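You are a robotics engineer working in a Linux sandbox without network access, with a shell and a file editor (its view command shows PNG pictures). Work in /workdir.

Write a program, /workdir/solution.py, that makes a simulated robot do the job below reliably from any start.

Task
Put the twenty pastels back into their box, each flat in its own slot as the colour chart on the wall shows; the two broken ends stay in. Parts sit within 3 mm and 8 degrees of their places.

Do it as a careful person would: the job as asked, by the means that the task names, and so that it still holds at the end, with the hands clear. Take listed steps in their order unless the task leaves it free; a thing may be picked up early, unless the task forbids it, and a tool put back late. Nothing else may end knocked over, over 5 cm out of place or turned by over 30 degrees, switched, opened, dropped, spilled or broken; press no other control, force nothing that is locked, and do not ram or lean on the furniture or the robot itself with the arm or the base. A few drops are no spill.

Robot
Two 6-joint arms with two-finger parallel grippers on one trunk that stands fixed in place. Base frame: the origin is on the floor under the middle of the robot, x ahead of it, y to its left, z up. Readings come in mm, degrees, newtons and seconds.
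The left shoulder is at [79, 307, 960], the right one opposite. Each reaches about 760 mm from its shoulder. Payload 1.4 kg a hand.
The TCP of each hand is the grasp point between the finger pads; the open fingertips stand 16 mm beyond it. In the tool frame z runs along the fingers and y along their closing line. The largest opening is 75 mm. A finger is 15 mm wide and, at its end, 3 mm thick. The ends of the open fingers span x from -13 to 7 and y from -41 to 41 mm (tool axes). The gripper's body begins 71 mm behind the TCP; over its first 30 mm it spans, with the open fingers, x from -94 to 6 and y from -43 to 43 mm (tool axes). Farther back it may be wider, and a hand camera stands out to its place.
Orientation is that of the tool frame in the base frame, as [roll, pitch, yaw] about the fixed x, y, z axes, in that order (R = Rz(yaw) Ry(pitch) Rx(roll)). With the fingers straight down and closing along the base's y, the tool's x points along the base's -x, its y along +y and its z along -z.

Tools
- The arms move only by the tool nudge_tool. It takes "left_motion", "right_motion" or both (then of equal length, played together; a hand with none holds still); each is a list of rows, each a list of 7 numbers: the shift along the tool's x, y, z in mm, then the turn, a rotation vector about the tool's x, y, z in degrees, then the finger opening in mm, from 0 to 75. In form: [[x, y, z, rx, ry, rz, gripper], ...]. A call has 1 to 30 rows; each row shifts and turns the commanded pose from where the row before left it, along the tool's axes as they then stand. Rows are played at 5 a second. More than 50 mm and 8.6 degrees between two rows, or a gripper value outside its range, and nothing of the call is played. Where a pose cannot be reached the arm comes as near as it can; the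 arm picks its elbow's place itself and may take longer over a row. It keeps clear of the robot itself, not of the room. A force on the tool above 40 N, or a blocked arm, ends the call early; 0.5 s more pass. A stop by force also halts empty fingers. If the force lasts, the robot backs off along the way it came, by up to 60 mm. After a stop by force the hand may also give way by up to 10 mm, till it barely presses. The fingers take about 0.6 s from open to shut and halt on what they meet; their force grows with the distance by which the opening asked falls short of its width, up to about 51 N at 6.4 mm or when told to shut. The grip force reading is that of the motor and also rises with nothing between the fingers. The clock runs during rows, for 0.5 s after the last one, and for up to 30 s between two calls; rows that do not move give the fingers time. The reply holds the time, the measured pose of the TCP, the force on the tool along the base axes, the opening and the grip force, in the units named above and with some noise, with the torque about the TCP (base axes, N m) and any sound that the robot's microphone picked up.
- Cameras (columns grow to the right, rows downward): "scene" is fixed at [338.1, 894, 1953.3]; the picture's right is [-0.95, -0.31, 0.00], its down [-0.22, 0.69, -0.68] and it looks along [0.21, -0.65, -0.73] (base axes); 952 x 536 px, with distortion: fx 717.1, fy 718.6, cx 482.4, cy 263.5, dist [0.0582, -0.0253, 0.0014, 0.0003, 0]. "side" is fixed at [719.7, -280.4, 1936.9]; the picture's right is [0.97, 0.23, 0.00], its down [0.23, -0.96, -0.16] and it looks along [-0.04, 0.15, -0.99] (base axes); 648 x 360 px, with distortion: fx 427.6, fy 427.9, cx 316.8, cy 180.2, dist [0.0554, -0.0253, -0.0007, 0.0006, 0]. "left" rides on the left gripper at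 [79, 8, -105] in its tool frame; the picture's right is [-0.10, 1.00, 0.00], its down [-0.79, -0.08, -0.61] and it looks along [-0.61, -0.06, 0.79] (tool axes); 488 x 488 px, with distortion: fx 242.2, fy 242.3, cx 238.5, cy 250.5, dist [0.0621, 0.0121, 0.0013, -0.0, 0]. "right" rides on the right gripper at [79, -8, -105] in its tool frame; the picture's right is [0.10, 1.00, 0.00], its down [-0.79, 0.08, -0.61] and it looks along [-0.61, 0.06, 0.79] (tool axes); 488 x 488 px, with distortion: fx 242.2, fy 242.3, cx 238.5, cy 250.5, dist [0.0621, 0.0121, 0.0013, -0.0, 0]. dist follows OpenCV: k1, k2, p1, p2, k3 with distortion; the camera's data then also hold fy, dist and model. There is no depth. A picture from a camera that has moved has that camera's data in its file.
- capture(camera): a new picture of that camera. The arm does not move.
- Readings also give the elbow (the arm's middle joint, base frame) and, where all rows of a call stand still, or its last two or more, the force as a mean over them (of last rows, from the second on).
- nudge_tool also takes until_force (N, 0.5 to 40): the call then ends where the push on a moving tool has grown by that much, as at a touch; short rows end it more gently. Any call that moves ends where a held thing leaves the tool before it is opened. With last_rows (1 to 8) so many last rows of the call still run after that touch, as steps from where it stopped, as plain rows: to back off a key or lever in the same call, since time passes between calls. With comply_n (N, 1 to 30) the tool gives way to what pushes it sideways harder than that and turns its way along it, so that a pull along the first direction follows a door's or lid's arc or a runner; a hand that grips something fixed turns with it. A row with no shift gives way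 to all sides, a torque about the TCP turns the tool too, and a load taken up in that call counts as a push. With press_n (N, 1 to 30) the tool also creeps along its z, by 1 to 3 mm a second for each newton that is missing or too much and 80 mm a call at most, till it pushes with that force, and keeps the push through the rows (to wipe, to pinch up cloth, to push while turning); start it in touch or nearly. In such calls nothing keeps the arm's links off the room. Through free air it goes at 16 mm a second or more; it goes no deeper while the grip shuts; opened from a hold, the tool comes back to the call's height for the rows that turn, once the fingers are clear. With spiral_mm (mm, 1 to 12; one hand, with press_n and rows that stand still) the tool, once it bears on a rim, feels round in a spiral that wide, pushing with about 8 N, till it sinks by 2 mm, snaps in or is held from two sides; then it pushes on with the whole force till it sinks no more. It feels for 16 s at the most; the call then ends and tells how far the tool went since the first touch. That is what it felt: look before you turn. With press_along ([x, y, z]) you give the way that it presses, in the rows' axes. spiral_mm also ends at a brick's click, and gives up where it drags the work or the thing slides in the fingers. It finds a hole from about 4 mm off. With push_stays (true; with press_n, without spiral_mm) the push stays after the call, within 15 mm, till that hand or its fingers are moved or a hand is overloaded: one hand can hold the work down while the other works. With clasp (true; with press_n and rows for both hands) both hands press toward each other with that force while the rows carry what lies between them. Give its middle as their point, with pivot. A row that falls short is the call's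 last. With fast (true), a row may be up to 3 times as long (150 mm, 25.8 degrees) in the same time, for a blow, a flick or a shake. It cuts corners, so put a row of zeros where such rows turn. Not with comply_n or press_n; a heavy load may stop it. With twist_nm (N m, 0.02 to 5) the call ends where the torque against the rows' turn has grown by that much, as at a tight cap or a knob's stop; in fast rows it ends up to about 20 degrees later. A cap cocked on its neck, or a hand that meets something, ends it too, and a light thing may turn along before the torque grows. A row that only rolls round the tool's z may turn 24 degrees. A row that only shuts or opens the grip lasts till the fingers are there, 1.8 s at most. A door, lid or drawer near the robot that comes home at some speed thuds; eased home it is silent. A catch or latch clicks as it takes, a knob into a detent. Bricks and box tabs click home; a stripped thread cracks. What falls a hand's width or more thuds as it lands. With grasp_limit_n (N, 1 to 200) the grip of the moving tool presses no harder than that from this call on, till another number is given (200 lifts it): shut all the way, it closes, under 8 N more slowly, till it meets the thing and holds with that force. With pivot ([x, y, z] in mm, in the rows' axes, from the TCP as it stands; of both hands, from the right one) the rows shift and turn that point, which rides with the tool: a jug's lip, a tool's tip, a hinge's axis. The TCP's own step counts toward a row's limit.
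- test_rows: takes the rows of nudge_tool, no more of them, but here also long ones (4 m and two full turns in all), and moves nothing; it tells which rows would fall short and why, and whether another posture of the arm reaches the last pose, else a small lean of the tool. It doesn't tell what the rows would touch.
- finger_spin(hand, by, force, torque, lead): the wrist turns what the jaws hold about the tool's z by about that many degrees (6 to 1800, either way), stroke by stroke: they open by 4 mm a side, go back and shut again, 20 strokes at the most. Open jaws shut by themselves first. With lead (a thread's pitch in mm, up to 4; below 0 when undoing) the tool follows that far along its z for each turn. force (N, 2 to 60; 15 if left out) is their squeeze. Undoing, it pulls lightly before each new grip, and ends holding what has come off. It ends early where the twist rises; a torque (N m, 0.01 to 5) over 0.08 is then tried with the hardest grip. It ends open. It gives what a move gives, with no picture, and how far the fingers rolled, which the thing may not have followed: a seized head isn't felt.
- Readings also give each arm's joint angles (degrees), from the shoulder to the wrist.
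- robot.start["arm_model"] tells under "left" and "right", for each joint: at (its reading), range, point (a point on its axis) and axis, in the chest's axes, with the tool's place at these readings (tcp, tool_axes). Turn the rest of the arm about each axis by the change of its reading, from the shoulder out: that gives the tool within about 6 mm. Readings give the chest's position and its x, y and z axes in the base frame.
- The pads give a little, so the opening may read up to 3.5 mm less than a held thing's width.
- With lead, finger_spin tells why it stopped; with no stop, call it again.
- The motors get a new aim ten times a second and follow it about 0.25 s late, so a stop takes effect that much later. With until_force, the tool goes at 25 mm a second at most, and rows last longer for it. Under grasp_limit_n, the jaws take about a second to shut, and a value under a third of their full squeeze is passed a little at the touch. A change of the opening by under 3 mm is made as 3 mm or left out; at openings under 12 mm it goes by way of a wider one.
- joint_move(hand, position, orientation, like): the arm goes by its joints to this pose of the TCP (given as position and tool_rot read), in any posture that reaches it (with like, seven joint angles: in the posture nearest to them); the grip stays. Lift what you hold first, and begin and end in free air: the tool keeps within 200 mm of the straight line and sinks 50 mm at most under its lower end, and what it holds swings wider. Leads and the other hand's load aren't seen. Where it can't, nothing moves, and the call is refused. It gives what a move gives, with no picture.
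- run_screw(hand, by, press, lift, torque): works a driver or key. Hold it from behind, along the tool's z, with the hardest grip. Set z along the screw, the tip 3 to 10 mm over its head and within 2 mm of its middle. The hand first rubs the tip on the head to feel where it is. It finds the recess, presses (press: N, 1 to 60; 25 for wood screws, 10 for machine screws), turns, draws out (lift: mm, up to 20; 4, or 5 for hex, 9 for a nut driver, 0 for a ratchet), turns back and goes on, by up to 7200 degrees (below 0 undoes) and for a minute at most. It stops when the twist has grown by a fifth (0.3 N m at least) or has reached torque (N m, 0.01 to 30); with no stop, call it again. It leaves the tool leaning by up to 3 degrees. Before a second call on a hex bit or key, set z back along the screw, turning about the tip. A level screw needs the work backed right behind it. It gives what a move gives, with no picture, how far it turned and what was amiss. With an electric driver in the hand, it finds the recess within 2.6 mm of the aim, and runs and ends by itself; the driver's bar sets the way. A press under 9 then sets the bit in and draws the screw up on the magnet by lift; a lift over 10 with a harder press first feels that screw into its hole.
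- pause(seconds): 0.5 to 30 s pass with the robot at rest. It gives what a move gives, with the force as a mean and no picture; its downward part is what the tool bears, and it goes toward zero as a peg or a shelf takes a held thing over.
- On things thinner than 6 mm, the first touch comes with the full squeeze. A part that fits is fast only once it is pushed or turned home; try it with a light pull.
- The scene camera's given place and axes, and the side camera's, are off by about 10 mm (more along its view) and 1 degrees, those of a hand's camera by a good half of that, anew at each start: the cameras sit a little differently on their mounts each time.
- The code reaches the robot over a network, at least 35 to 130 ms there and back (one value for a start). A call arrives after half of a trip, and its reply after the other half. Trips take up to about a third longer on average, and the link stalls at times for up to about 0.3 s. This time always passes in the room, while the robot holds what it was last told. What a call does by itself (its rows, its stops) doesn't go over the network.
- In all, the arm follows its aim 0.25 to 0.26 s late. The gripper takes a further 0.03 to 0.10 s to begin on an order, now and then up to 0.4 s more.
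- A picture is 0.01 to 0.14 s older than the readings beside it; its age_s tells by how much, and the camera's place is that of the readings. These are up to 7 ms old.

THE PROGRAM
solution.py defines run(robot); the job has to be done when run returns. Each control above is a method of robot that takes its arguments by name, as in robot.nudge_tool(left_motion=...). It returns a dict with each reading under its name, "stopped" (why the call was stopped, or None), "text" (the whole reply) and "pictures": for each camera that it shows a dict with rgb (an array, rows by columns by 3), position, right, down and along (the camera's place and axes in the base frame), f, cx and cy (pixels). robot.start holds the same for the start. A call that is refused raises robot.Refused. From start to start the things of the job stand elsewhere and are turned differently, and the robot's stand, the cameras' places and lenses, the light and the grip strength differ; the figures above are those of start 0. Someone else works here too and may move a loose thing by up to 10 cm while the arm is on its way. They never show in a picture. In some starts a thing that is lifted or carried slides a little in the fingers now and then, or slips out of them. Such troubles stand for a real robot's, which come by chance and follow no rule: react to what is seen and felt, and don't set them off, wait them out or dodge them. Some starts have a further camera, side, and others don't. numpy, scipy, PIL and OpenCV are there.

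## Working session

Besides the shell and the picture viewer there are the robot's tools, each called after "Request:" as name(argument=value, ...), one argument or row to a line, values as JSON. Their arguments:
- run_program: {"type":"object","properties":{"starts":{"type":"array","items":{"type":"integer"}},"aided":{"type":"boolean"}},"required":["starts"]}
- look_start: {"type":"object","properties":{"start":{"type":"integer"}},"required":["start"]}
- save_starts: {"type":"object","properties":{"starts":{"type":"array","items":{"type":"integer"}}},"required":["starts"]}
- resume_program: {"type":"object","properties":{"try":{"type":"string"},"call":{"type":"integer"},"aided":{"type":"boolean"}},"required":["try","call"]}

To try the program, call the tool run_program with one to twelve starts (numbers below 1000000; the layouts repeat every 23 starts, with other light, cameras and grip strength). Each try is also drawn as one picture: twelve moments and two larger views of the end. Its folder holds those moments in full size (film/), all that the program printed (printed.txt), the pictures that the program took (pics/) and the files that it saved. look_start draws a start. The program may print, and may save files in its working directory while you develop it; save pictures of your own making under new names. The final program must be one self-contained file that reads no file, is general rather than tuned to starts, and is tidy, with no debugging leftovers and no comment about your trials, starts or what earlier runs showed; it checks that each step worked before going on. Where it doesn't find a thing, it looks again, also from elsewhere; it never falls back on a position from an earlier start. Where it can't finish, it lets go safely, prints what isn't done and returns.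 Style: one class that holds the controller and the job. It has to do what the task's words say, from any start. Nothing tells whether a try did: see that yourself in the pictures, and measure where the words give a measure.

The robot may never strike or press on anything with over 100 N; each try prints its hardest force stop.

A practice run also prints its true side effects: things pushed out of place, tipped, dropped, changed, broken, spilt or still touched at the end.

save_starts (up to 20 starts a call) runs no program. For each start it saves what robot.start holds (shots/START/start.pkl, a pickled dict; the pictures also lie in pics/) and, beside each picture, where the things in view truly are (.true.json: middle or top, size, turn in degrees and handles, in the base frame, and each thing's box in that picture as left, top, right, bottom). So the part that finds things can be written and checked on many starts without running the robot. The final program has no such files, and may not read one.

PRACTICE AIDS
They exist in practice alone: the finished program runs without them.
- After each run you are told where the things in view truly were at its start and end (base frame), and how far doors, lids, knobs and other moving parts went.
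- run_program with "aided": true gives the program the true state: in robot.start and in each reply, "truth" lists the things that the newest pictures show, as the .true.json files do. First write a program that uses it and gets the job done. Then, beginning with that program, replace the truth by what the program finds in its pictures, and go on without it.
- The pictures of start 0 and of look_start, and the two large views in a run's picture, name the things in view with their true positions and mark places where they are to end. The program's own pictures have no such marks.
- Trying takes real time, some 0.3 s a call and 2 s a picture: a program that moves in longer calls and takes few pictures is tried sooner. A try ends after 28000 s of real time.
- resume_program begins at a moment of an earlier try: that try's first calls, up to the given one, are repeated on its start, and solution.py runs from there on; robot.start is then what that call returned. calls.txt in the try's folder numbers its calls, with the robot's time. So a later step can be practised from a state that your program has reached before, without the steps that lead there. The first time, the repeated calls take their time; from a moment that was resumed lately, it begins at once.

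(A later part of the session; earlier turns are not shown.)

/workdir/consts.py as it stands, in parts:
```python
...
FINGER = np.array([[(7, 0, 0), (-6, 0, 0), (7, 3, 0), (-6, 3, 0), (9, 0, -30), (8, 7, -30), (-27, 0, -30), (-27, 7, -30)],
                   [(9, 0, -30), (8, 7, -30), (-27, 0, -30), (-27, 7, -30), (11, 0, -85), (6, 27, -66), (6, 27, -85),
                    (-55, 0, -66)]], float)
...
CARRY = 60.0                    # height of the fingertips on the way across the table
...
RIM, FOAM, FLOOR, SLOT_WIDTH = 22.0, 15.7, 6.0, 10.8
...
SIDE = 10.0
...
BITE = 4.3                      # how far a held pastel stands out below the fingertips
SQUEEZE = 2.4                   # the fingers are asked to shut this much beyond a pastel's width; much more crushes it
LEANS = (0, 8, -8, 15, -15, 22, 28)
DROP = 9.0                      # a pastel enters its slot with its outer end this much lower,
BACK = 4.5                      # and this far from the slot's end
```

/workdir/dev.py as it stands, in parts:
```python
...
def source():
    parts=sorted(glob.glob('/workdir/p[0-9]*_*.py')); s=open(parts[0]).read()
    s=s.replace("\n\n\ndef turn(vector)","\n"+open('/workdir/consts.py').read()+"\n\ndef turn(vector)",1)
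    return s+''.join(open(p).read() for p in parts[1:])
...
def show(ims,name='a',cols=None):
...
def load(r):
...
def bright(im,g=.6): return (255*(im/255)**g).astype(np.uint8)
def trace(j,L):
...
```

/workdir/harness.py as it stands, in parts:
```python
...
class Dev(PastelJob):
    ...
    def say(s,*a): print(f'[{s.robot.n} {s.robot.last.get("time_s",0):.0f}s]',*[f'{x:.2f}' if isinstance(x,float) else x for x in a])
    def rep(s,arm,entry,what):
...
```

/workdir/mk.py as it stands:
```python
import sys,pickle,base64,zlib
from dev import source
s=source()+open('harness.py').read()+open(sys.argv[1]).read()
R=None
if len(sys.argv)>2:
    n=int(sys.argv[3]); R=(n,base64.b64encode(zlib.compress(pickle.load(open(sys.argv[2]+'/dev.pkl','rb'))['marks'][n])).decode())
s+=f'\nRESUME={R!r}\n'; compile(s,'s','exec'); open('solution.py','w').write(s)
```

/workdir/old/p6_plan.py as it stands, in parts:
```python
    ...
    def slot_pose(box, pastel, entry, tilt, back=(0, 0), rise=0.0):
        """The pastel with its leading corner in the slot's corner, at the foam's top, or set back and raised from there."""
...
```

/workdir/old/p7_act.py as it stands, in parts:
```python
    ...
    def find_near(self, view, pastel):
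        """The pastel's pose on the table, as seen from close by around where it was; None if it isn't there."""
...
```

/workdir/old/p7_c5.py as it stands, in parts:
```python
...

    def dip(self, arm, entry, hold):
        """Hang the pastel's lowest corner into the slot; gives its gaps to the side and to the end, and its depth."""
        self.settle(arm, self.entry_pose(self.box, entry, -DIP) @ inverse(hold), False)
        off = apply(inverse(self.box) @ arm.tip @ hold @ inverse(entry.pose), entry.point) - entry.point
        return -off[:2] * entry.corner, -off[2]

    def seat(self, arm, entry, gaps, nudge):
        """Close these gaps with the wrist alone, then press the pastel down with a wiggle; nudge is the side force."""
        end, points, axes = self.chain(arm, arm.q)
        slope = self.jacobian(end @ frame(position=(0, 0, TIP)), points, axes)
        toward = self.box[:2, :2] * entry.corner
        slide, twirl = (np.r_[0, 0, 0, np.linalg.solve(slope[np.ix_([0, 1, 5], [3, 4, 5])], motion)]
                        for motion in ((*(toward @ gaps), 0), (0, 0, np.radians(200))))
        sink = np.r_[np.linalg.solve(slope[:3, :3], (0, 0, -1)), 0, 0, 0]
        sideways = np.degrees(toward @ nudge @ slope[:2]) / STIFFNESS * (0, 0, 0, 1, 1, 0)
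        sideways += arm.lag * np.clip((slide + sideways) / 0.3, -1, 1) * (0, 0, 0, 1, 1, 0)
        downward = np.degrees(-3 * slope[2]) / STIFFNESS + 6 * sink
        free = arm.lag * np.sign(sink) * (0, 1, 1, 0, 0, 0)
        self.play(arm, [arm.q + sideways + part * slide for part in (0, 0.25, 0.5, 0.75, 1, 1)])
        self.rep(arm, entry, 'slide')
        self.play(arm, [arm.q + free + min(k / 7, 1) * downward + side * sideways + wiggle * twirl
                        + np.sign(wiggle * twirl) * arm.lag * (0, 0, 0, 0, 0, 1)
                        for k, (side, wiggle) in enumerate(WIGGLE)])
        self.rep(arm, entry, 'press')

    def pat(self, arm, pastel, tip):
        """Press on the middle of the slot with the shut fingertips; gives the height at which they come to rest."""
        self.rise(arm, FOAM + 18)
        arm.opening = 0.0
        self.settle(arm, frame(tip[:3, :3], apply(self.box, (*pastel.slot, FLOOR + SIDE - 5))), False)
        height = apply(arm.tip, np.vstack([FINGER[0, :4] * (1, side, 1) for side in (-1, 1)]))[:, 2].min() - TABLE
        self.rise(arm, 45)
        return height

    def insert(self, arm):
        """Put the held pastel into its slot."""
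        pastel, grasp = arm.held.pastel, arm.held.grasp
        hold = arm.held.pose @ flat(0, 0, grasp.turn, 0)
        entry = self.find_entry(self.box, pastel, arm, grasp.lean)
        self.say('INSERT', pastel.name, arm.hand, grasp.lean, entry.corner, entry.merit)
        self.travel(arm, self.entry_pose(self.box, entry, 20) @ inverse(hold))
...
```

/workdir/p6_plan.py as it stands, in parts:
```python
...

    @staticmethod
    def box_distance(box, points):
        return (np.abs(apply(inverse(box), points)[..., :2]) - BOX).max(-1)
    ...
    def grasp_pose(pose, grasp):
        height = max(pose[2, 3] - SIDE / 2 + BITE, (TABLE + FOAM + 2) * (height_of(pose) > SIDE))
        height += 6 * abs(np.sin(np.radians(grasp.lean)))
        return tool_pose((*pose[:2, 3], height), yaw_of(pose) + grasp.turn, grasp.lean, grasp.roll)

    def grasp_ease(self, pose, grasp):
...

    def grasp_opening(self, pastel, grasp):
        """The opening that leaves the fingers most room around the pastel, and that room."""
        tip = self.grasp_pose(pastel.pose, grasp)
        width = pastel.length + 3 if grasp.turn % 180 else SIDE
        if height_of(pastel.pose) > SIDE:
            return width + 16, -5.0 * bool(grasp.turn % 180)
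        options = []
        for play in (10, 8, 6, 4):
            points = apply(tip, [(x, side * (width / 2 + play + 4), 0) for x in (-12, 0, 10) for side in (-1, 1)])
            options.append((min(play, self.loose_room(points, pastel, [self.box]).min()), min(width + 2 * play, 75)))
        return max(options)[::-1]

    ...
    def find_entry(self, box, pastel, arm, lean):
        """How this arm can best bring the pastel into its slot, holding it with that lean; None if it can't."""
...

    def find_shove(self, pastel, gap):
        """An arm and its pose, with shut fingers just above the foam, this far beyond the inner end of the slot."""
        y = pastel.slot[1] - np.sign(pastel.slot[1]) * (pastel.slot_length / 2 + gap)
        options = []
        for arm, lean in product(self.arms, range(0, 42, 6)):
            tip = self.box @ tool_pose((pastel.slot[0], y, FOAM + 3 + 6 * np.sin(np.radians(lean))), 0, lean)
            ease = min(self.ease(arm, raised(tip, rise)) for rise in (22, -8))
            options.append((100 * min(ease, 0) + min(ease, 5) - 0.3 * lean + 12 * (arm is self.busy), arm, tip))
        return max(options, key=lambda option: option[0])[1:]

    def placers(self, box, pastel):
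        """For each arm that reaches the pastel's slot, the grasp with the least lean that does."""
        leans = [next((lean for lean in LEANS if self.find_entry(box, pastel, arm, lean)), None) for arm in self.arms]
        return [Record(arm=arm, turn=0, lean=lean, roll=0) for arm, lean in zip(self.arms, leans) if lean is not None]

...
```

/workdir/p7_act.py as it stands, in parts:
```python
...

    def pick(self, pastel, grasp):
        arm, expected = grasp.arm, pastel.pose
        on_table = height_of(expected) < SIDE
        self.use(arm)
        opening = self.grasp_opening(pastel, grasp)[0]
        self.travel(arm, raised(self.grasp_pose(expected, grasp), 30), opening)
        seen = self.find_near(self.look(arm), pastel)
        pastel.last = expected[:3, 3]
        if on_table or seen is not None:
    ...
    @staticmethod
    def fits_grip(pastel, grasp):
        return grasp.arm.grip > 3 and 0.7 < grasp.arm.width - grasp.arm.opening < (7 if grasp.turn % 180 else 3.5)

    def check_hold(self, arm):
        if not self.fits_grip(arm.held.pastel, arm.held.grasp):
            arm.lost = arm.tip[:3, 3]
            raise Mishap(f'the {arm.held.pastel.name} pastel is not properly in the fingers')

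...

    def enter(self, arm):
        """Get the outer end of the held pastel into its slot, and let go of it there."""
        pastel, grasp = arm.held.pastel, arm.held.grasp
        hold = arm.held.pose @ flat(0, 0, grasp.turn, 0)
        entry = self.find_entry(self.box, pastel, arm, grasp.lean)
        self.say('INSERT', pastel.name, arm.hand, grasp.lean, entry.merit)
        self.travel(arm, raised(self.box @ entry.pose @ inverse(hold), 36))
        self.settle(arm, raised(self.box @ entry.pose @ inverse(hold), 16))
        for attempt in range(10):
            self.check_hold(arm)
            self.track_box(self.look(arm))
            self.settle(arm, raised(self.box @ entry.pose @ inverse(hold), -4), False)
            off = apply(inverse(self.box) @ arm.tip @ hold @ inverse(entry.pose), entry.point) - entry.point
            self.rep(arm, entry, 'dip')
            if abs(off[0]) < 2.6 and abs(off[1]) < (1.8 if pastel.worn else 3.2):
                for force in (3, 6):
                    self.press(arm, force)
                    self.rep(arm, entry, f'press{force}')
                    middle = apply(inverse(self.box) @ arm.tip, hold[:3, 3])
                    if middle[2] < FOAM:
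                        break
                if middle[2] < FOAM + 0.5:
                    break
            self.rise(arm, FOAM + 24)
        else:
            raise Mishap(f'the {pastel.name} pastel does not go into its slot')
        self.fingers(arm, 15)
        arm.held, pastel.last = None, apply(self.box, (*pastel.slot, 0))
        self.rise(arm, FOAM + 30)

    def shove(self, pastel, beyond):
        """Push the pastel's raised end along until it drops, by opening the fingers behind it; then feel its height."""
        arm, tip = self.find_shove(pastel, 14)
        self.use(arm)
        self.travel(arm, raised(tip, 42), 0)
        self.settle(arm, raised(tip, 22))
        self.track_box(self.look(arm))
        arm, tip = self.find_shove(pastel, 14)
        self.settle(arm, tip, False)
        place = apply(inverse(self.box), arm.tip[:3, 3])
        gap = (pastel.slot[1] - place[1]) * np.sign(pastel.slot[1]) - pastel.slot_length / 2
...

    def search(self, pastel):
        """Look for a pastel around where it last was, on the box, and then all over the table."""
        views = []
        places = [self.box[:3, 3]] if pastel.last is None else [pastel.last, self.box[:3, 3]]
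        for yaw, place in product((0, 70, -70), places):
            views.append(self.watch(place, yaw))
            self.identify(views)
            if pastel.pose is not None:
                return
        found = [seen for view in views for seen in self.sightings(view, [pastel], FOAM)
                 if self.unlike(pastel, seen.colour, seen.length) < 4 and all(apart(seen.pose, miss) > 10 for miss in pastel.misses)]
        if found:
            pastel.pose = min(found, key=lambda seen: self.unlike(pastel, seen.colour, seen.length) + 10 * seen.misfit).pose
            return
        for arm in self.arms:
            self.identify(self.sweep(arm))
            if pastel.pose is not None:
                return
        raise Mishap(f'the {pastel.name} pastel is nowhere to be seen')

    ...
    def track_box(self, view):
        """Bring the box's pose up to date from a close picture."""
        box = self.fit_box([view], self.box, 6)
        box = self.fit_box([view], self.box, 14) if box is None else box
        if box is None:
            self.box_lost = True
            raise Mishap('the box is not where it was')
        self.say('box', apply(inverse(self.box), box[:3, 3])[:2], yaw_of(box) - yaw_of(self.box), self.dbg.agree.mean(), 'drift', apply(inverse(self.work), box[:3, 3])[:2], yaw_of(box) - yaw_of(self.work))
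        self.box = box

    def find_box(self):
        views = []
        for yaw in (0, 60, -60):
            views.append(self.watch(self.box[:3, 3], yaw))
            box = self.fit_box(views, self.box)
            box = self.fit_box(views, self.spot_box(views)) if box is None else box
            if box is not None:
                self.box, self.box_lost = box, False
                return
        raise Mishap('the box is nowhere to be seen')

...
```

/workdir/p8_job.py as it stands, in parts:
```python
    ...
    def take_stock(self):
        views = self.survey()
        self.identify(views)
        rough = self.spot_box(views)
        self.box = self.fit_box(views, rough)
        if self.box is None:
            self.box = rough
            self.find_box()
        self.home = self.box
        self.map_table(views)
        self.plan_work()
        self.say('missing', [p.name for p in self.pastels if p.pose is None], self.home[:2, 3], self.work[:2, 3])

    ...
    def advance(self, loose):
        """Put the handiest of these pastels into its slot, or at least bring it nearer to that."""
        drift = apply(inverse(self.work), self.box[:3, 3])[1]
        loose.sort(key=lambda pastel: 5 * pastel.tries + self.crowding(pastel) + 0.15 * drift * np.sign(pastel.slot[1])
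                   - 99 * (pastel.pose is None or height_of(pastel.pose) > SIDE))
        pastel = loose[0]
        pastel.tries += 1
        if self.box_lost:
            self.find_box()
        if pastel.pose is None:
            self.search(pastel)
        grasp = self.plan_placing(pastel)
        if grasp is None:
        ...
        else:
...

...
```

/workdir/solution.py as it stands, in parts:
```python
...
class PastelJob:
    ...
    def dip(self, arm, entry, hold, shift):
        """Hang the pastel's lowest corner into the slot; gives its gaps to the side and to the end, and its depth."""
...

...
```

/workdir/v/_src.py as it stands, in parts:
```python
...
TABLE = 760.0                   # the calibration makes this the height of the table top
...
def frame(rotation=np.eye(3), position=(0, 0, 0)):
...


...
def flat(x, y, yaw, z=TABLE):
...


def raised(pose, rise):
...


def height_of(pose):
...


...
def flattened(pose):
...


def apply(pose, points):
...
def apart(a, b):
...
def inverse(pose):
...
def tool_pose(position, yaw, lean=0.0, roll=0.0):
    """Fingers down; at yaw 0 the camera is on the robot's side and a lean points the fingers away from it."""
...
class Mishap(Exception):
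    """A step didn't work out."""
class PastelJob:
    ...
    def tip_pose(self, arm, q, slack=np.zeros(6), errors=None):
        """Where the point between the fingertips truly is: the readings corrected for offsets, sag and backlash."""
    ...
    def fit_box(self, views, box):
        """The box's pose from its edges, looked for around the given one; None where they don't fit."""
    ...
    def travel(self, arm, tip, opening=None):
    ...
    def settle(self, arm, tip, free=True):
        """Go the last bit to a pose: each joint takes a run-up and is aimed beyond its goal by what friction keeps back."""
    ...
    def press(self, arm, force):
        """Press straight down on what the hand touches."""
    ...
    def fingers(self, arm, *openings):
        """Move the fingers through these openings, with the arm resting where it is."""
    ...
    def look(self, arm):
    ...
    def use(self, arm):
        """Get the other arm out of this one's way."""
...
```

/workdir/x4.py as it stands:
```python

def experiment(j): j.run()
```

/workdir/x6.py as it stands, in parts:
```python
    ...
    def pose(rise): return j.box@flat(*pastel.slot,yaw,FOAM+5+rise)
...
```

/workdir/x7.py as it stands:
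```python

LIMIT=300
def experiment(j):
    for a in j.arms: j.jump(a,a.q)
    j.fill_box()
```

View /workdir/v/a.png

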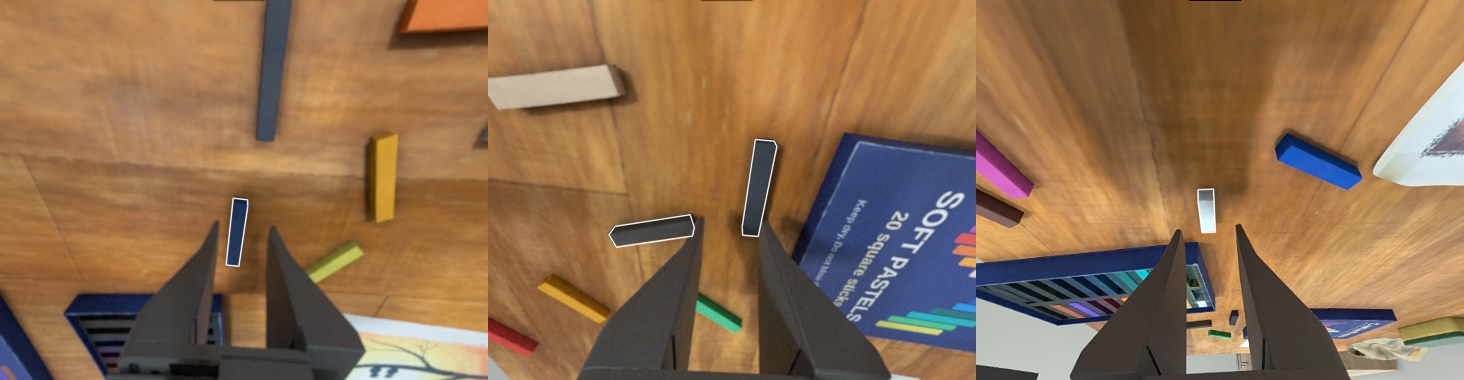

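```bash
cd /workdir && cp p7_act.py old/p7_act_c6.py && cp p6_plan.py old/p6_plan_c6.py && python3 - <<'E'
s=open('p7_act.py').read()
a=s.index('    def pick('); b=s.index('    @staticmethod\n    def fits_grip')
s=s[:a]+'''    def approach(self, pastel, grasp):
        """Bring the open fingers over the pastel, and its pose up to date from there."""
        arm = grasp.arm
        self.use(arm)
        for _ in range(3):
            expected, pastel.last = pastel.pose, pastel.pose[:3, 3]
            self.travel(arm, raised(self.grasp_pose(expected, grasp), 30), self.grasp_opening(pastel, grasp)[0])
            view = self.look(arm)
            pastel.pose = self.find_near(view, pastel)
            if pastel.pose is None and height_of(expected) > SIDE:
                box = self.box
                self.track_box(view)
                pastel.pose = self.box @ inverse(box) @ expected
            if pastel.pose is None or self.grasp_ease(pastel.pose, grasp) < -1.5:
                break
            if apart(pastel.pose, expected) < 12 and pastel.pose[:2, 0] @ expected[:2, 0] > 0.97:
                return
        raise Mishap(f'the {pastel.name} pastel is not where it was')

    def pick(self, pastel, grasp):
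        arm = grasp.arm
        self.approach(pastel, grasp)
        origin, pastel.pose = pastel.pose, None
        goal, opening = self.grasp_pose(origin, grasp), arm.opening
        for attempt in range(6):
            self.settle(arm, goal, height_of(origin) < SIDE)
            miss = arm.tip[:3, 3] - goal[:3, 3]
            self.say('settle', miss, arm.lag)
            if abs(miss[2]) < 1.1 + 0.2 * attempt and np.hypot(*miss[:2]) < 3.5 + 0.5 * attempt:
                break
            self.rise(arm, height_of(goal) + 24)
        else:
            raise Mishap(f'the fingers do not get down beside the {pastel.name} pastel')
        for _ in range(2):
            self.fingers(arm, *[(pastel.size if grasp.turn % 180 else SIDE) - SQUEEZE] * 3)
            self.say('grip', arm.width, arm.grip)
            if self.fits_grip(grasp):
                break
        else:
            self.fingers(arm, opening)
            self.rise(arm, CARRY)
            pastel.misses.append(origin)
            raise Mishap(f'the fingers have missed the {pastel.name} pastel')
        level = inverse(self.grasp_pose(origin, Record(turn=grasp.turn, lean=grasp.lean, roll=0))) @ origin
        middle = apply(inverse(arm.tip), origin[:3, 3]) * (1, 0, 1)
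        arm.held = Record(pastel=pastel, grasp=grasp, origin=origin, pose=frame(level[:3, :3], middle))
        self.rise(arm, height_of(goal) + 36)
        self.check_hold(arm)

'''+s[b:]
s=s.replace('''    def fits_grip(pastel, grasp):
        return grasp.arm.grip > 3 and 0.7 < grasp.arm.width - grasp.arm.opening < (7 if grasp.turn % 180 else 3.5)''','''    def fits_grip(grasp):
        return grasp.arm.grip > 3 and 0.7 < grasp.arm.width - grasp.arm.opening < (7 if grasp.turn % 180 else 4)''')
s=s.replace("self.fits_grip(arm.held.pastel, arm.held.grasp)","self.fits_grip(arm.held.grasp)")
a=s.index('    def enter('); b=s.index('    def search(')
s=s[:a]+'''    def enter(self, arm):
        """Get the outer end of the held pastel into its slot, and let go of it there."""
        pastel, grasp = arm.held.pastel, arm.held.grasp
        hold = arm.held.pose @ flat(0, 0, grasp.turn, 0)
        entry = self.find_entry(self.box, pastel, arm, grasp.lean)
        self.say('INSERT', pastel.name, arm.hand, grasp.lean, entry.merit)

        def tip(rise):
            return raised(self.box @ entry.pose @ inverse(hold), rise)

        def reached():
            return apply(inverse(self.box) @ arm.tip @ hold @ inverse(entry.pose), entry.point) - entry.point

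        self.travel(arm, tip(36))
        self.settle(arm, tip(16))
        for _ in range(8):
            self.check_hold(arm)
            self.track_box(self.look(arm))
            if apart(arm.tip, tip(0)) > 9:
                self.settle(arm, tip(16))
                continue
            self.settle(arm, tip(-8), False)
            self.rep(arm, entry, 'dip')
            aside, along, _ = np.abs(reached())
            fair = aside < 3 and along < (1.8 if pastel.worn else 3.5)
            for force in (3, 6):
                if fair and reached()[2] > -6 - 0.3 * (force - 3):
                    self.press(arm, force)
                    self.rep(arm, entry, f'press{force}')
            if fair and reached()[2] < -6.9 or reached()[2] < -6 and along < (1.8 if pastel.worn else 4.5):
                break
            self.rise(arm, FOAM + 24)
        else:
            raise Mishap(f'the {pastel.name} pastel does not go into its slot')
        self.fingers(arm, 16)
        arm.held, pastel.last = None, apply(self.box, (*pastel.slot, 0))
        pastel.pose = self.box @ flat(*pastel.slot, 90, FOAM + SIDE / 2)
        self.rise(arm, FOAM + 30)

    def shove(self, pastel, beyond):
        """Push the pastel's raised end along until it drops, by opening the fingers behind it; then feel its height."""
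        arm, lean = self.find_shover(pastel)
        self.use(arm)
        self.travel(arm, raised(self.slot_pose(pastel, -BEHIND, lean), 45), 0)
        for _ in range(3):
            self.settle(arm, raised(self.slot_pose(pastel, -BEHIND, lean), 25))
            self.track_box(self.look(arm))
            if apart(arm.tip, self.slot_pose(pastel, -BEHIND, lean)) < 9:
                break
        pastel.pose = self.box @ flat(*pastel.slot, 90, FOAM + SIDE / 2)
        self.settle(arm, raised(self.slot_pose(pastel, -BEHIND, lean), 3), False)
        place = apply(inverse(self.box), arm.tip[:3, 3])
        gap = (pastel.slot[1] - place[1]) * np.sign(pastel.slot[1]) - pastel.slot_length / 2
        self.say('   shove from', place[0] - pastel.slot[0], gap, place[2] - FOAM, arm.hand, lean)
        reach = 2 * (gap + beyond - 3)
        self.fingers(arm, reach / 2, reach, reach, reach, reach, 0)
        self.rise(arm, FOAM + 24)
        self.settle(arm, raised(self.slot_pose(pastel, 0.45 * pastel.slot_length, lean), -6), False)
        height = apply(inverse(self.box) @ arm.tip, FINGER[0, :4])[:, 2].min()
        self.rise(arm, FOAM + 30)
        return height

    def insert(self, arm):
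        """Put the held pastel into its slot."""
        pastel = arm.held.pastel
        self.enter(arm)
        for beyond in (2, 4):
            height = self.shove(pastel, beyond)
            self.say('PAT', pastel.name, height, beyond)
            if height < FOAM + 1:
                pastel.home = True
                return
        raise Mishap(f'the {pastel.name} pastel does not lie flat in its slot')

'''+s[b:]
s=s.replace('''        box = self.fit_box([view], self.box, 6)
        box = self.fit_box([view], self.box, 14) if box is None else box
''','''        box = self.fit_box([view], self.box)
''')
s=s.replace("self.say('box', apply(inverse(self.box), box[:3, 3])[:2],","self.say('box', apply(inverse(self.box), box[:3, 3])[:2], height_of(box),")
s=s.replace("self.box, self.box_lost = box, False","self.box, self.box_lost = flattened(box), False")
open('p7_act.py','w').write(s)

s=open('p6_plan.py').read()
a=s.index('    def find_shove('); b=s.index('    def placers(')
s=s[:a]+'''    def slot_pose(self, pastel, along, lean):
        """The pose of shut fingers that stand on the foam in line with a slot, this far out from its inner end."""
        x, y = pastel.slot + (min(lean / 5, 3), np.sign(pastel.slot[1]) * (along - pastel.slot_length / 2))
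        return self.box @ tool_pose((x, y, FOAM + 6.5 * np.sin(np.radians(lean))), 0, lean)

    def find_shover(self, pastel):
        """The arm, and its lean, that best reaches the foam around this pastel's slot."""
        options = []
        for arm, lean in product(self.arms, range(0, 42, 6)):
            ease = min(self.ease(arm, raised(self.slot_pose(pastel, along, lean), rise))
                       for along, rise in product((-BEHIND, pastel.slot_length / 2), (25, -6)))
            options.append((100 * min(ease, 0) + min(ease, 5) - 0.3 * lean + 12 * (arm is self.busy), arm, lean))
        return max(options, key=lambda option: option[0])[1:]

'''+s[b:]
s=s.replace('''        height = max(pose[2, 3] - SIDE / 2 + BITE, (TABLE + FOAM + 2) * (height_of(pose) > SIDE))
''','''        height = TABLE + (BITE if height_of(pose) < SIDE else FOAM + 1)
''')
s=s.replace("return width + 16, -5.0 * bool(grasp.turn % 180)","return width + 9, -5.0 * bool(grasp.turn % 180)")
open('p6_plan.py','w').write(s)

s=open('p8_job.py').read()
s=s.replace("        self.home = self.box\n","        self.home = self.box = flattened(self.box)\n")
s=s.replace("- 99 * (pastel.pose is None or height_of(pastel.pose) > SIDE))","- 12 * (pastel.pose is None) - 99 * (pastel.pose is not None and height_of(pastel.pose) > SIDE))")
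open('p8_job.py','w').write(s)
s=open('consts.py').read()
s=s.replace("SQUEEZE = 2.4 ","SQUEEZE = 2.8 ").replace("BACK = 4.5 ","BACK = 6.5 ")
s+="BEHIND = 16.0                   # the fingers that shove it home start this far from the slot's other end\n"
open('consts.py','w').write(s)
E
grep -n "def search" -A22 p7_act.py | head -5; python3 mk.py x4.py && echo ok
```

```text
153:    def search(self, pastel):
154-        """Look for a pastel around where it last was, on the box, and then all over the table."""
155-        views = []
156-        places = [self.box[:3, 3]] if pastel.last is None else [pastel.last, self.box[:3, 3]]
157-        for yaw, place in product((0, 70, -70), places):
ok
```

```bash
cd /workdir && python3 - <<'E'
s=open('p7_act.py').read()
a=s.index('    def enter('); b=s.index('    def shove(')
s=s[:a]+'''    def dip(self, arm, entry, hold):
        """Lower the held pastel's outer end into the slot, pressing if it catches on the edge; say whether it is in."""
        self.settle(arm, raised(self.box @ entry.pose @ inverse(hold), -8), False)
        for force in (0, 3, 6):
            if force:
                self.press(arm, force)
            aside, along, height = apply(inverse(self.box) @ arm.tip @ hold @ inverse(entry.pose), entry.point) - entry.point
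            self.rep(arm, entry, f'press{force}')
            if abs(along) > (2 if arm.held.pastel.worn else 4):
                break
            if height < -5 - force / 3:
                return True
            if abs(aside) > 3:
                break
        return False

    def enter(self, arm):
        """Get the outer end of the held pastel into its slot, and let go of it there."""
        pastel, grasp = arm.held.pastel, arm.held.grasp
        hold = arm.held.pose @ flat(0, 0, grasp.turn, 0)
        entry = self.find_entry(self.box, pastel, arm, grasp.lean)
        self.say('INSERT', pastel.name, arm.hand, grasp.lean, entry.merit)
        over = raised(entry.pose @ inverse(hold), 16)
        self.travel(arm, self.box @ raised(over, 20))
        self.settle(arm, self.box @ over)
        for _ in range(8):
            self.check_hold(arm)
            self.track_box(self.look(arm))
            if apart(arm.tip, self.box @ over) > 9:
                self.settle(arm, self.box @ over)
            elif self.dip(arm, entry, hold):
                break
            else:
                self.rise(arm, over[2, 3])
        else:
            raise Mishap(f'the {pastel.name} pastel does not go into its slot')
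        self.fingers(arm, 16)
        arm.held, pastel.last = None, apply(self.box, (*pastel.slot, 0))
        pastel.pose = self.box @ flat(*pastel.slot, 90, FOAM + SIDE / 2)
        self.rise(arm, FOAM + 30)

'''+s[b:]
open('p7_act.py','w').write(s)
E
python3 mk.py x7.py runs/015_start114 155 && echo ok
```

```text
ok
```

Request:
resume_program(
  try="015_start114",
  call=155,
  aided=true,
)

```text
start 114: the program ran to its end; ended at 827 s after 300 calls; force stops 0; side effects: pastel box was pushed out of place; picture: runs/018_start114/film.png
truly, at the start (base frame, mm): black pastel middle [379.0, 201.0, 765.0], turned -102.0 degrees; dark grey pastel middle [484.0, 81.0, 765.0], turned -103.0 degrees; umber pastel middle [367.0, 370.0, 765.0], turned -119.0 degrees; navy blue pastel middle [539.0, 206.0, 765.0], turned -88.0 degrees; royal blue pastel middle [536.0, -217.0, 765.0], turned -106.0 degrees; sky blue pastel middle [531.0, 60.0, 765.0], turned 59.0 degrees; dark green pastel middle [429.0, 314.0, 765.0], turned 23.0 degrees; teal pastel middle [457.0, -151.0, 765.0], turned 179.0 degrees; light green pastel middle [380.0, -204.0, 765.0], turned 35.0 degrees; yellow pastel middle [357.0, 279.0, 765.0], turned 42.0 degrees; dark brown pastel middle [380.0, -89.0, 765.0], turned -74.0 degrees; sienna pastel middle [548.0, -288.0, 765.0], turned -48.0 degrees; violet pastel middle [536.0, -3.0, 765.0], turned 130.0 degrees; magenta pastel middle [456.0, 359.0, 765.0], turned -2.0 degrees; red pastel middle [416.0, -1.0, 765.0], turned 18.0 degrees; dark orange pastel middle [466.0, 159.0, 765.0], turned 88.0 degrees
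truly, at the end (base frame, mm): black pastel middle [379.0, 202.0, 765.0], turned -102.0 degrees; dark grey pastel middle [362.0, 51.0, 771.0], turned 107.0 degrees; umber pastel middle [380.0, 58.0, 771.0], turned 107.0 degrees; navy blue pastel middle [539.0, 206.0, 765.0], turned -88.0 degrees; royal blue pastel middle [418.0, 69.0, 777.0], turned -74.0 degrees; sky blue pastel middle [437.0, 74.0, 771.0], turned -73.0 degrees; dark green pastel middle [455.0, 80.0, 771.0], turned -74.0 degrees; teal pastel middle [432.0, -161.0, 765.0], turned -179.0 degrees; light green pastel middle [468.0, -304.0, 765.0], turned 1.0 degrees; yellow pastel middle [513.0, 98.0, 780.0], turned -72.0 degrees; dark brown pastel middle [384.0, -112.0, 765.0], turned -77.0 degrees; sienna pastel middle [548.0, -288.0, 765.0], turned -48.0 degrees; violet pastel middle [448.0, -210.0, 765.0], turned 31.0 degrees; magenta pastel middle [416.0, 3.0, 777.0], turned -74.0 degrees; red pastel middle [463.0, -259.0, 765.0], turned 1.0 degrees; dark orange pastel middle [466.0, 159.0, 765.0], turned 88.0 degrees
23.28 rot [0.30 -0.27 0.06] w 9.10 32.80
[448 816s]    press3 off [1.53 -0.93 -3.45] mid 21.57 rot [0.20 -0.45 0.07] w 9.10 32.80
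[449 817s]    press6 off [1.86 -0.58 -5.82] mid 19.20 rot [0.21 -0.35 0.10] w 9.10 32.60
[451 819s] box [1.84 1.05] -0.03 0.36 0.85 drift [19.59 8.69] 14.07
[452 821s]    press0 off [0.57 0.83 -5.11] mid 19.84 rot [0.35 0.08 -0.01] w 9.10 33.10
call limit
......................................................................................................................................................
......................................................................................................................................................
......................................................................................................................................................
......................................................................................................................................................
......................................................................................................................................................
......................................................................................................................................................
......................................................................................................................................................
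......................................................................................................................................................
......................................................................................................................................................
......................................................................................................................................................
......................................................................................................................................................
......................................................................................................................................................
......................................................................................................................................................
......................................................................................................................................................
```

```bash
cd /workdir; grep -v "settle" runs/018_start114/printed.txt | grep -v "^\.\.\." | sed -e 's/ rot .* w / w /' -e 's/ [0-9]*s\]/]/' | cut -c1-110
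```

```text
[164] grip 9.50 11.00
[165] INSERT sky blue left 0 8
[169] box [-0.72 -0.28] -0.78 -0.13 0.97 drift [4.15 -4.68] 2.36
[170]    press0 off [-0.06 1.80 -7.82] mid 17.25 w 9.30 15.90
[176] box [0.62 -0.36] -0.84 0.21 0.95 drift [4.79 -5.01] 2.56
[177]    shove from -1.23 13.51 -0.68 left 0
[181] PAT sky blue 15.48 2
[186] grip 9.60 9.10
[187] INSERT dark grey left 0 8
[191] box [1.96 12.38] -0.59 2.36 0.93 drift [6.20 7.45] 4.92
[193] box [0.94 0.46] -0.55 0.03 0.93 drift [7.10 7.99] 4.95
[194]    press0 off [-2.05 6.91 -1.88] mid 22.60 w 9.10 32.00
[196] box [1.67 0.83] -0.02 0.12 0.95 drift [8.69 8.96] 5.06
[198] box [-1.41 -1.56] -0.18 -0.09 0.95 drift [7.43 7.28] 4.98
[199]    press0 off [-1.43 5.91 -4.24] mid 20.34 w 9.10 32.30
[201] box [1.45 1.59] -0.18 0.29 0.92 drift [8.73 8.99] 5.27
[202]    press0 off [-1.88 12.05 0.06] mid 24.24 w 9.10 32.30
[204] box [1.01 0.89] -0.18 0.19 0.94 drift [9.65 9.97] 5.46
[206] box [-2.75 -2.73] -0.38 -0.44 0.97 drift [7.18 6.99] 5.02
[207]    press0 off [-1.26 3.51 -6.25] mid 18.61 w 9.10 32.10
[213] box [0.40 0.13] -0.57 -0.02 0.91 drift [7.57 7.16] 5.00
[214]    shove from 1.17 14.69 2.28 left 0
[218] PAT dark grey 14.90 2
[225] grip 9.60 7.10
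[226] INSERT magenta left 0 4.91
[230] box [2.32 5.88] -0.72 -0.48 0.95 drift [9.37 13.22] 4.52
[231]    press0 off [2.38 0.96 -7.59] mid 17.61 w 9.10 33.00
[237] box [0.24 -0.55] -0.80 -0.27 0.95 drift [9.65 12.69] 4.26
[238]    shove from 1.25 17.62 2.28 left 0
[242] PAT magenta 14.81 2
[247] grip 9.50 7.90
[248] INSERT peach left 15 6.75
[252] MISHAP the box is not where it was
[255] lay -1.07
[265] grip 9.50 12.70
[266] INSERT red left 15 8
[270] box [-0.78 0.08] -0.73 -0.07 0.93 drift [15.09 -13.66] 8.36
[271]    press0 off [2.80 2.11 -4.47] mid 20.63 w 9.30 11.90
[272]    press3 off [2.52 2.55 -7.36] mid 17.74 w 9.30 11.90
[278] box [0.87 0.55] -0.88 -0.08 0.85 drift [15.88 -13.00] 8.28
[279]    shove from -0.63 17.41 2.75 left 0
[283] PAT red 19.19 2
[287] box [-1.06 -15.71] -0.73 0.40 0.81 drift [17.09 -28.70] 8.68
[289] box [0.15 -0.26] -0.48 -0.04 0.86 drift [17.28 -28.93] 8.64
[290]    shove from -0.08 17.93 1.61 left 0
[294] PAT red 20.05 4
[294] MISHAP the red pastel does not lie flat in its slot
[294] FERRY red right 0 0 0 [431.46 -31.27 780.19] [464.00 -260.00]
[299] box [-2.55 -8.83] -0.41 0.85 0.78 drift [16.09 -38.04] 9.49
[301] grip 9.50 14.50
[305] lay 4.90
[312] grip 9.60 17.30
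[313] INSERT royal blue right 8 6.13
[317] box [-0.82 -6.18] -0.60 0.09 0.85 drift [16.30 -44.27] 9.58
[318]    press0 off [2.56 -1.00 -6.93] mid 18.24 w 8.90 30.80
[324] box [1.12 0.06] -0.80 -0.10 0.80 drift [17.40 -44.03] 9.47
[325]    shove from 0.12 16.10 3.62 right 6
[329] PAT royal blue 15.14 2
[329] FERRY light green right 180 0 0 [377.59 -206.69 765.00] [464.00 -308.00]
[334] grip 9.50 8.70
[338] lay -0.18
[340] FERRY teal right 180 0 0 [454.96 -155.37 765.00] [432.00 -164.00]
[345] grip 9.60 7.90
[349] lay -0.31
[366] grip 9.60 8.90
[367] INSERT black left 0 8
[372] MISHAP the box is not where it was
[376] lay -0.96
[392] grip 9.60 7.50
[393] INSERT umber left 0 8
[398] box [-0.76 -0.03] -0.74 0.09 0.84 drift [17.21 -21.64] 10.00
[399]    press0 off [-0.43 0.85 -8.57] mid 16.40 w 9.10 32.60
[405] box [0.32 -0.91] -0.60 0.02 0.84 drift [17.69 -22.47] 10.03
[406]    shove from 0.02 16.65 4.91 left 0
[410] PAT umber 15.12 2
[417] grip 9.60 18.30
[418] INSERT dark green left 0 8
[422] box [-0.25 10.39] -0.51 -2.66 0.82 drift [15.63 -12.28] 7.36
[423]    press0 off [0.69 0.55 -6.21] mid 18.96 w 9.10 32.60
[429] box [1.67 -0.68] -0.53 0.09 0.81 drift [17.38 -12.74] 7.46
[430]    shove from 1.35 16.17 5.46 left 6
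[434] PAT dark green 14.09 2
[439] grip 9.60 9.70
[440] INSERT yellow left 0 6.65
[444] box [4.04 12.79] -0.11 6.19 0.66 drift [19.72 0.46] 13.65
[446] box [-0.03 6.97] -0.11 0.06 0.82 drift [18.05 7.23] 13.72
[447]    press0 off [1.24 -0.54 -1.69] mid 23.28 w 9.10 32.80
[448]    press3 off [1.53 -0.93 -3.45] mid 21.57 w 9.10 32.80
[449]    press6 off [1.86 -0.58 -5.82] mid 19.20 w 9.10 32.60
[451] box [1.84 1.05] -0.03 0.36 0.85 drift [19.59 8.69] 14.07
[452]    press0 off [0.57 0.83 -5.11] mid 19.84 w 9.10 33.10
call limit
```

```bash
cd /workdir && cat > t65.py <<'E'
from dev import *
j,V,L=load(sys.argv[1]); a0,a1=int(sys.argv[2]),int(sys.argv[3])
np.set_printoptions(formatter={'float':lambda x:f'{x:5.2f}'})
for t in trace(j,L):
    if a0<=t.n<=a1: print(t.n,len(t.aims)-1,'move',t.q-t.q0,'aim-q',t.aims[-1]-t.q,'tip',j.tip_pose(t.arm,t.q)[:3,3])
print(j.arms[0].lag)
E
python3 t65.py 018_start114 176 214
```

```text
177 9 move [ 0.10  2.30  1.85 -3.12  0.35  0.12] aim-q [ 0.50  0.81  0.83 -1.08  0.69  0.73] tip [432.05 14.21 773.64]
178 8 move [-0.15  0.01 -0.15  0.22 -0.06  0.05] aim-q [ 0.15 -0.01  0.14 -0.21  0.06 -0.05] tip [432.55 15.06 774.27]
179 4 move [-0.18 -1.40 -1.94  3.85 -0.01 -0.07] aim-q [-0.04 -1.38 -1.90  1.51 -0.17 -0.23] tip [431.10 17.54 794.80]
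180 9 move [-3.34 -6.23 16.45 -11.77 -0.36 -3.37] aim-q [-0.68 -0.69  1.14 -1.53  1.16 -1.09] tip [430.53 50.72 775.08]
181 4 move [ 0.14 -1.78 -2.90  5.28 -0.17 -0.05] aim-q [ 0.13 -1.77 -0.96  1.00 -0.01  0.14] tip [427.93 50.07 801.85]
182 13 move [-44.26 -9.71 20.23 -9.39  0.83 -47.26] aim-q [-0.19  1.20  0.85 -1.79 -0.24 -0.81] tip [442.93 393.91 794.25]
185 9 move [ 0.24  2.59  2.39 -5.05  0.60 -0.46] aim-q [ 0.35  1.38  0.52 -0.69 -0.79  0.51] tip [445.46 395.22 763.29]
186 5 move [ 0.01 -0.11  0.03  0.03  0.19  0.00] aim-q [-0.01  0.11 -0.03 -0.03 -0.19 -0.00] tip [445.36 395.77 763.96]
187 5 move [-0.15 -3.22 -2.48  6.53 -0.00 -0.05] aim-q [-0.12 -1.76 -0.89  0.60  0.12 -0.15] tip [442.11 396.13 797.30]
188 16 move [56.25 -11.58 12.13 -8.77 -7.24 -28.71] aim-q [ 0.30 -1.52  0.90 -1.24 -0.89 -1.45] tip [351.13 46.70 818.71]
190 9 move [ 0.13  2.25  1.75 -3.85  0.28  0.01] aim-q [ 0.15  0.99  0.95 -0.89 -1.07  0.51] tip [351.73 44.37 797.79]
192 9 move [-1.61 -0.93  1.64 -0.09 -0.32  0.82] aim-q [-0.42 -1.87  1.20  0.27 -0.80  0.86] tip [351.88 56.81 797.54]
194 9 move [ 0.00  1.45  2.02 -3.11  0.66  0.24] aim-q [ 0.43  2.16  1.09 -2.84 -1.52  0.61] tip [350.41 61.20 780.99]
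195 4 move [-0.29 -2.54 -1.05  3.47  0.11 -0.28] aim-q [-0.07 -1.04 -1.41  0.93  0.09 -0.03] tip [351.03 63.48 800.81]
197 9 move [ 0.07  0.54 -0.10 -1.24 -0.60  0.07] aim-q [ 0.39  1.42 -1.54  0.99 -0.96  0.66] tip [352.91 58.50 797.71]
199 9 move [ 0.28  2.27  1.24 -2.93  0.42  0.11] aim-q [ 0.44  1.90  1.11 -2.29 -1.46  0.79] tip [351.35 59.58 778.96]
200 4 move [-0.33 -2.37 -1.82  3.99  0.20 -0.12] aim-q [-0.04 -1.46 -0.97  0.89  0.00 -0.21] tip [354.00 60.61 800.64]
202 9 move [-0.31  1.89  1.63 -2.32  0.18  0.07] aim-q [ 0.87  2.42  1.24 -3.89 -1.71  0.90] tip [351.41 66.79 782.86]
203 3 move [-0.48 -2.14 -1.10  2.83  0.14 -0.15] aim-q [ 0.09 -1.23 -1.40  1.31  0.07 -0.16] tip [354.30 68.71 800.37]
205 9 move [ 0.91  0.95 -1.15 -1.20 -0.81  0.47] aim-q [ 0.20  0.92 -0.62 -0.91 -1.06  0.53] tip [356.07 55.26 798.53]
207 9 move [ 0.27  1.89  2.55 -4.10 -0.08  0.04] aim-q [ 0.40  1.60  0.77 -1.49 -1.14  0.55] tip [351.64 56.98 777.08]
208 3 move [-0.03  0.15  0.02 -0.24  0.07 -0.02] aim-q [ 0.03 -0.15 -0.02  0.24 -0.07  0.02] tip [352.26 56.99 776.07]
209 5 move [-0.44 -3.17 -2.42  5.89 -0.04 -0.17] aim-q [ 0.07 -1.39 -0.94  0.62  0.24 -0.17] tip [353.28 59.40 805.10]
210 12 move [-1.73 11.05 -21.37 17.01  6.11 86.05] aim-q [-0.39  1.41 -1.18  0.97  0.81  1.88] tip [358.57 16.11 820.52]
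212 9 move [ 0.01  1.82  1.97 -3.79 -0.14 -0.09] aim-q [ 0.42  1.18  0.92 -0.91  0.84  0.87] tip [358.39 15.95 799.30]
214 9 move [ 0.06  2.29  1.38 -3.67  0.28  0.06] aim-q [ 0.51  0.99  1.20 -1.04  0.80  0.98] tip [359.67 15.90 776.83]
[ 0.36  1.49  0.57  0.63  0.80  0.70]
```

```bash
cd /workdir && cat > t66.py <<'E'
from dev import *
j,V,L=load(sys.argv[1]); names=sys.argv[2].replace('_',' ').split(','); ims=[]
for n in map(int,sys.argv[3:]):
    v=V[n]; print(n,[(t['name'][:-7],t['centre'],t['yaw'],t['tilt']) for t in v.truth or [] if t['name'][:-7] in names])
    im=bright(v.rgb,.7)[30:330,60:430].copy(); cv2.putText(im,str(n),(5,15),0,.5,(255,255,255)); ims.append(cv2.resize(im,None,fx=1.25,fy=1.25))
show(ims,cols=3)
E
python3 t66.py 018_start114 magenta,red,royal_blue 237 252 278 287 324 372
```

```text
237 [('royal blue', [536.0, -217.0, 765.0], -106.0, 0), ('magenta', [399.0, 20.0, 780.0], -81.0, 0), ('red', [441.0, 228.0, 765.0], -118.0, 0)]
252 [('royal blue', [536.0, -217.0, 765.0], -106.0, 0), ('magenta', [409.0, -17.0, 777.0], -78.0, 43), ('red', [441.0, 228.0, 765.0], -118.0, 0)]
278 [('royal blue', [536.0, -217.0, 765.0], -106.0, 0), ('magenta', [409.0, -17.0, 777.0], -78.0, 44), ('red', [427.0, 0.0, 780.0], 102.0, 0)]
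287 [('royal blue', [536.0, -217.0, 765.0], -106.0, 0), ('magenta', [411.0, -32.0, 777.0], -78.0, 44), ('red', [430.0, -28.0, 777.0], 102.0, 37)]
324 [('royal blue', [423.0, 8.0, 780.0], -77.0, 0), ('magenta', [413.0, -48.0, 777.0], -77.0, 43), ('red', [463.0, -259.0, 765.0], 1.0, 0)]
372 [('royal blue', [419.0, 40.0, 777.0], -77.0, 45), ('magenta', [413.0, -26.0, 777.0], -77.0, 43), ('red', [463.0, -259.0, 765.0], 1.0, 0)]
```

View /workdir/v/a.png

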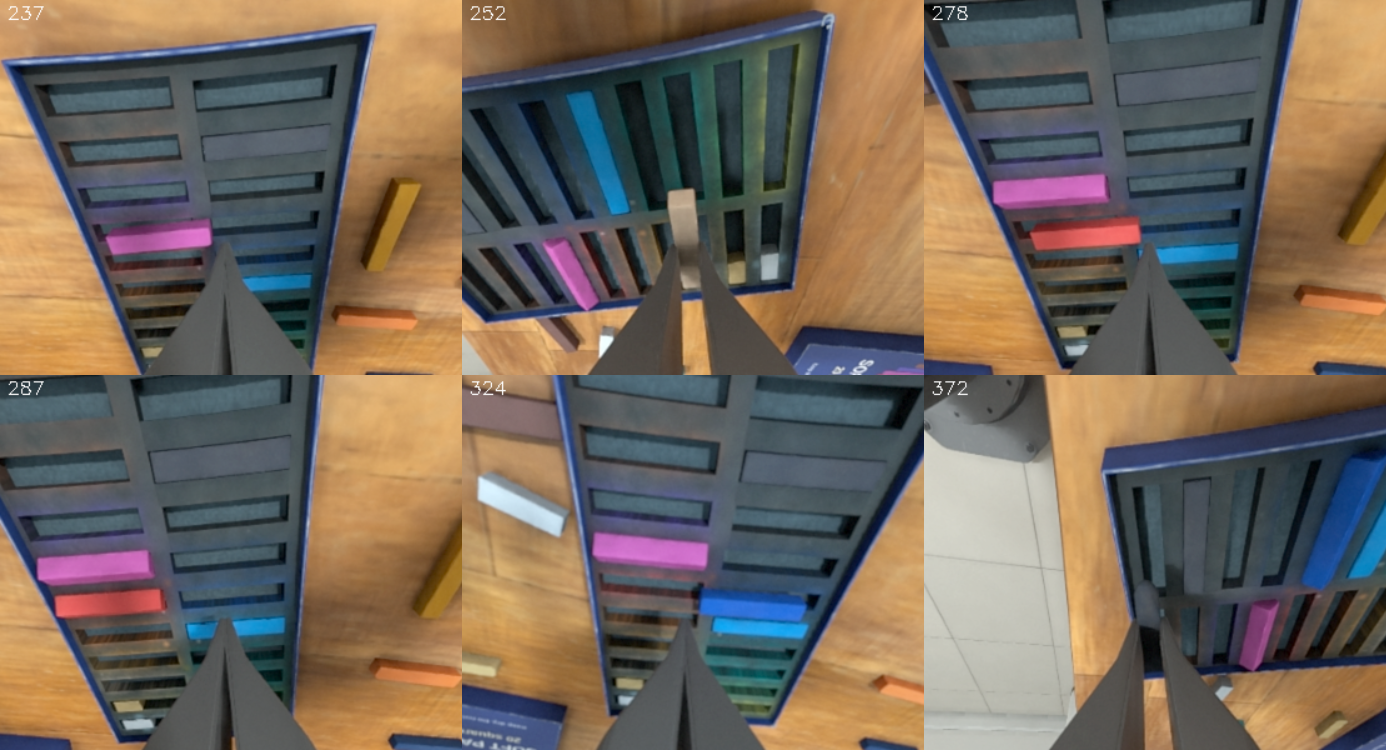

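```bash
cd /workdir
python3 - <<'E'
from dev import *
j,V,L=load('018_start114')
on=False; row=[]
for n,name,k,r in L:
    if name=='capture': continue
    h='left' if 'left_motion' in k or k.get('hand')=='left' else 'right'
    o=k[h+'_motion'][-1][-1] if name=='nudge_tool' else None
    if o is not None: on=abs(o-7.2)<.01
    if on: row.append(f"{name[0]}{r[h+'_gripper_width']}/{r[h+'_gripper_force']:.0f}")
    elif row: print(n,' '.join(row[:9])); row=[]
j,V,L=load('015_start114')
print([(n,k['grasp_limit_n']) for n,name,k,r in L if 'grasp_limit_n' in k][:4])
E
```

```text
171 n9.5/11 n9.3/16 n9.3/16 j9.3/16 n9.3/16 n9.3/16
208 n9.6/9 n9.1/32 n9.1/32 j9.1/32 n9.1/32 n9.1/33 n9.1/32 n9.1/32 n9.1/32
232 n9.6/7 n9.1/32 n9.1/32 j9.1/32 n9.1/32 n9.1/33
256 n9.5/8 n8.9/32 n8.9/32 j8.9/33 n8.9/32 n8.9/32 j8.9/32 n8.9/33
273 n9.5/13 n9.3/12 n9.3/12 j9.3/12 n9.3/12 n9.3/12 n9.3/12
306 n9.5/14 n9.5/15 n9.5/14 j9.5/15 n9.3/13
319 n9.6/17 n9.0/32 n9.0/32 j9.0/31 n9.0/32 n8.9/31
339 n9.5/9 n9.1/33 n9.1/33 j9.1/33 n9.1/33
350 n9.6/8 n9.1/33 n9.1/33 j9.1/33 n9.1/32
377 n9.6/9 n9.1/33 n9.1/33 n9.1/33 j9.1/33 n9.1/33 n9.1/33 n9.1/33 j9.1/32
400 n9.6/8 n9.1/33 n9.1/33 n9.1/33 j9.1/32 n9.1/33 n9.1/33
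424 n9.6/18 n9.1/33 n9.1/33 j9.1/33 n9.1/32 n9.1/33
453 n9.6/10 n9.1/32 n9.1/33 j9.1/32 n9.1/33 n9.1/32 n9.1/33 n9.1/33 n9.1/33
[(81, 20.0), (94, 20.0), (107, 20.0), (119, 20.0)]
```

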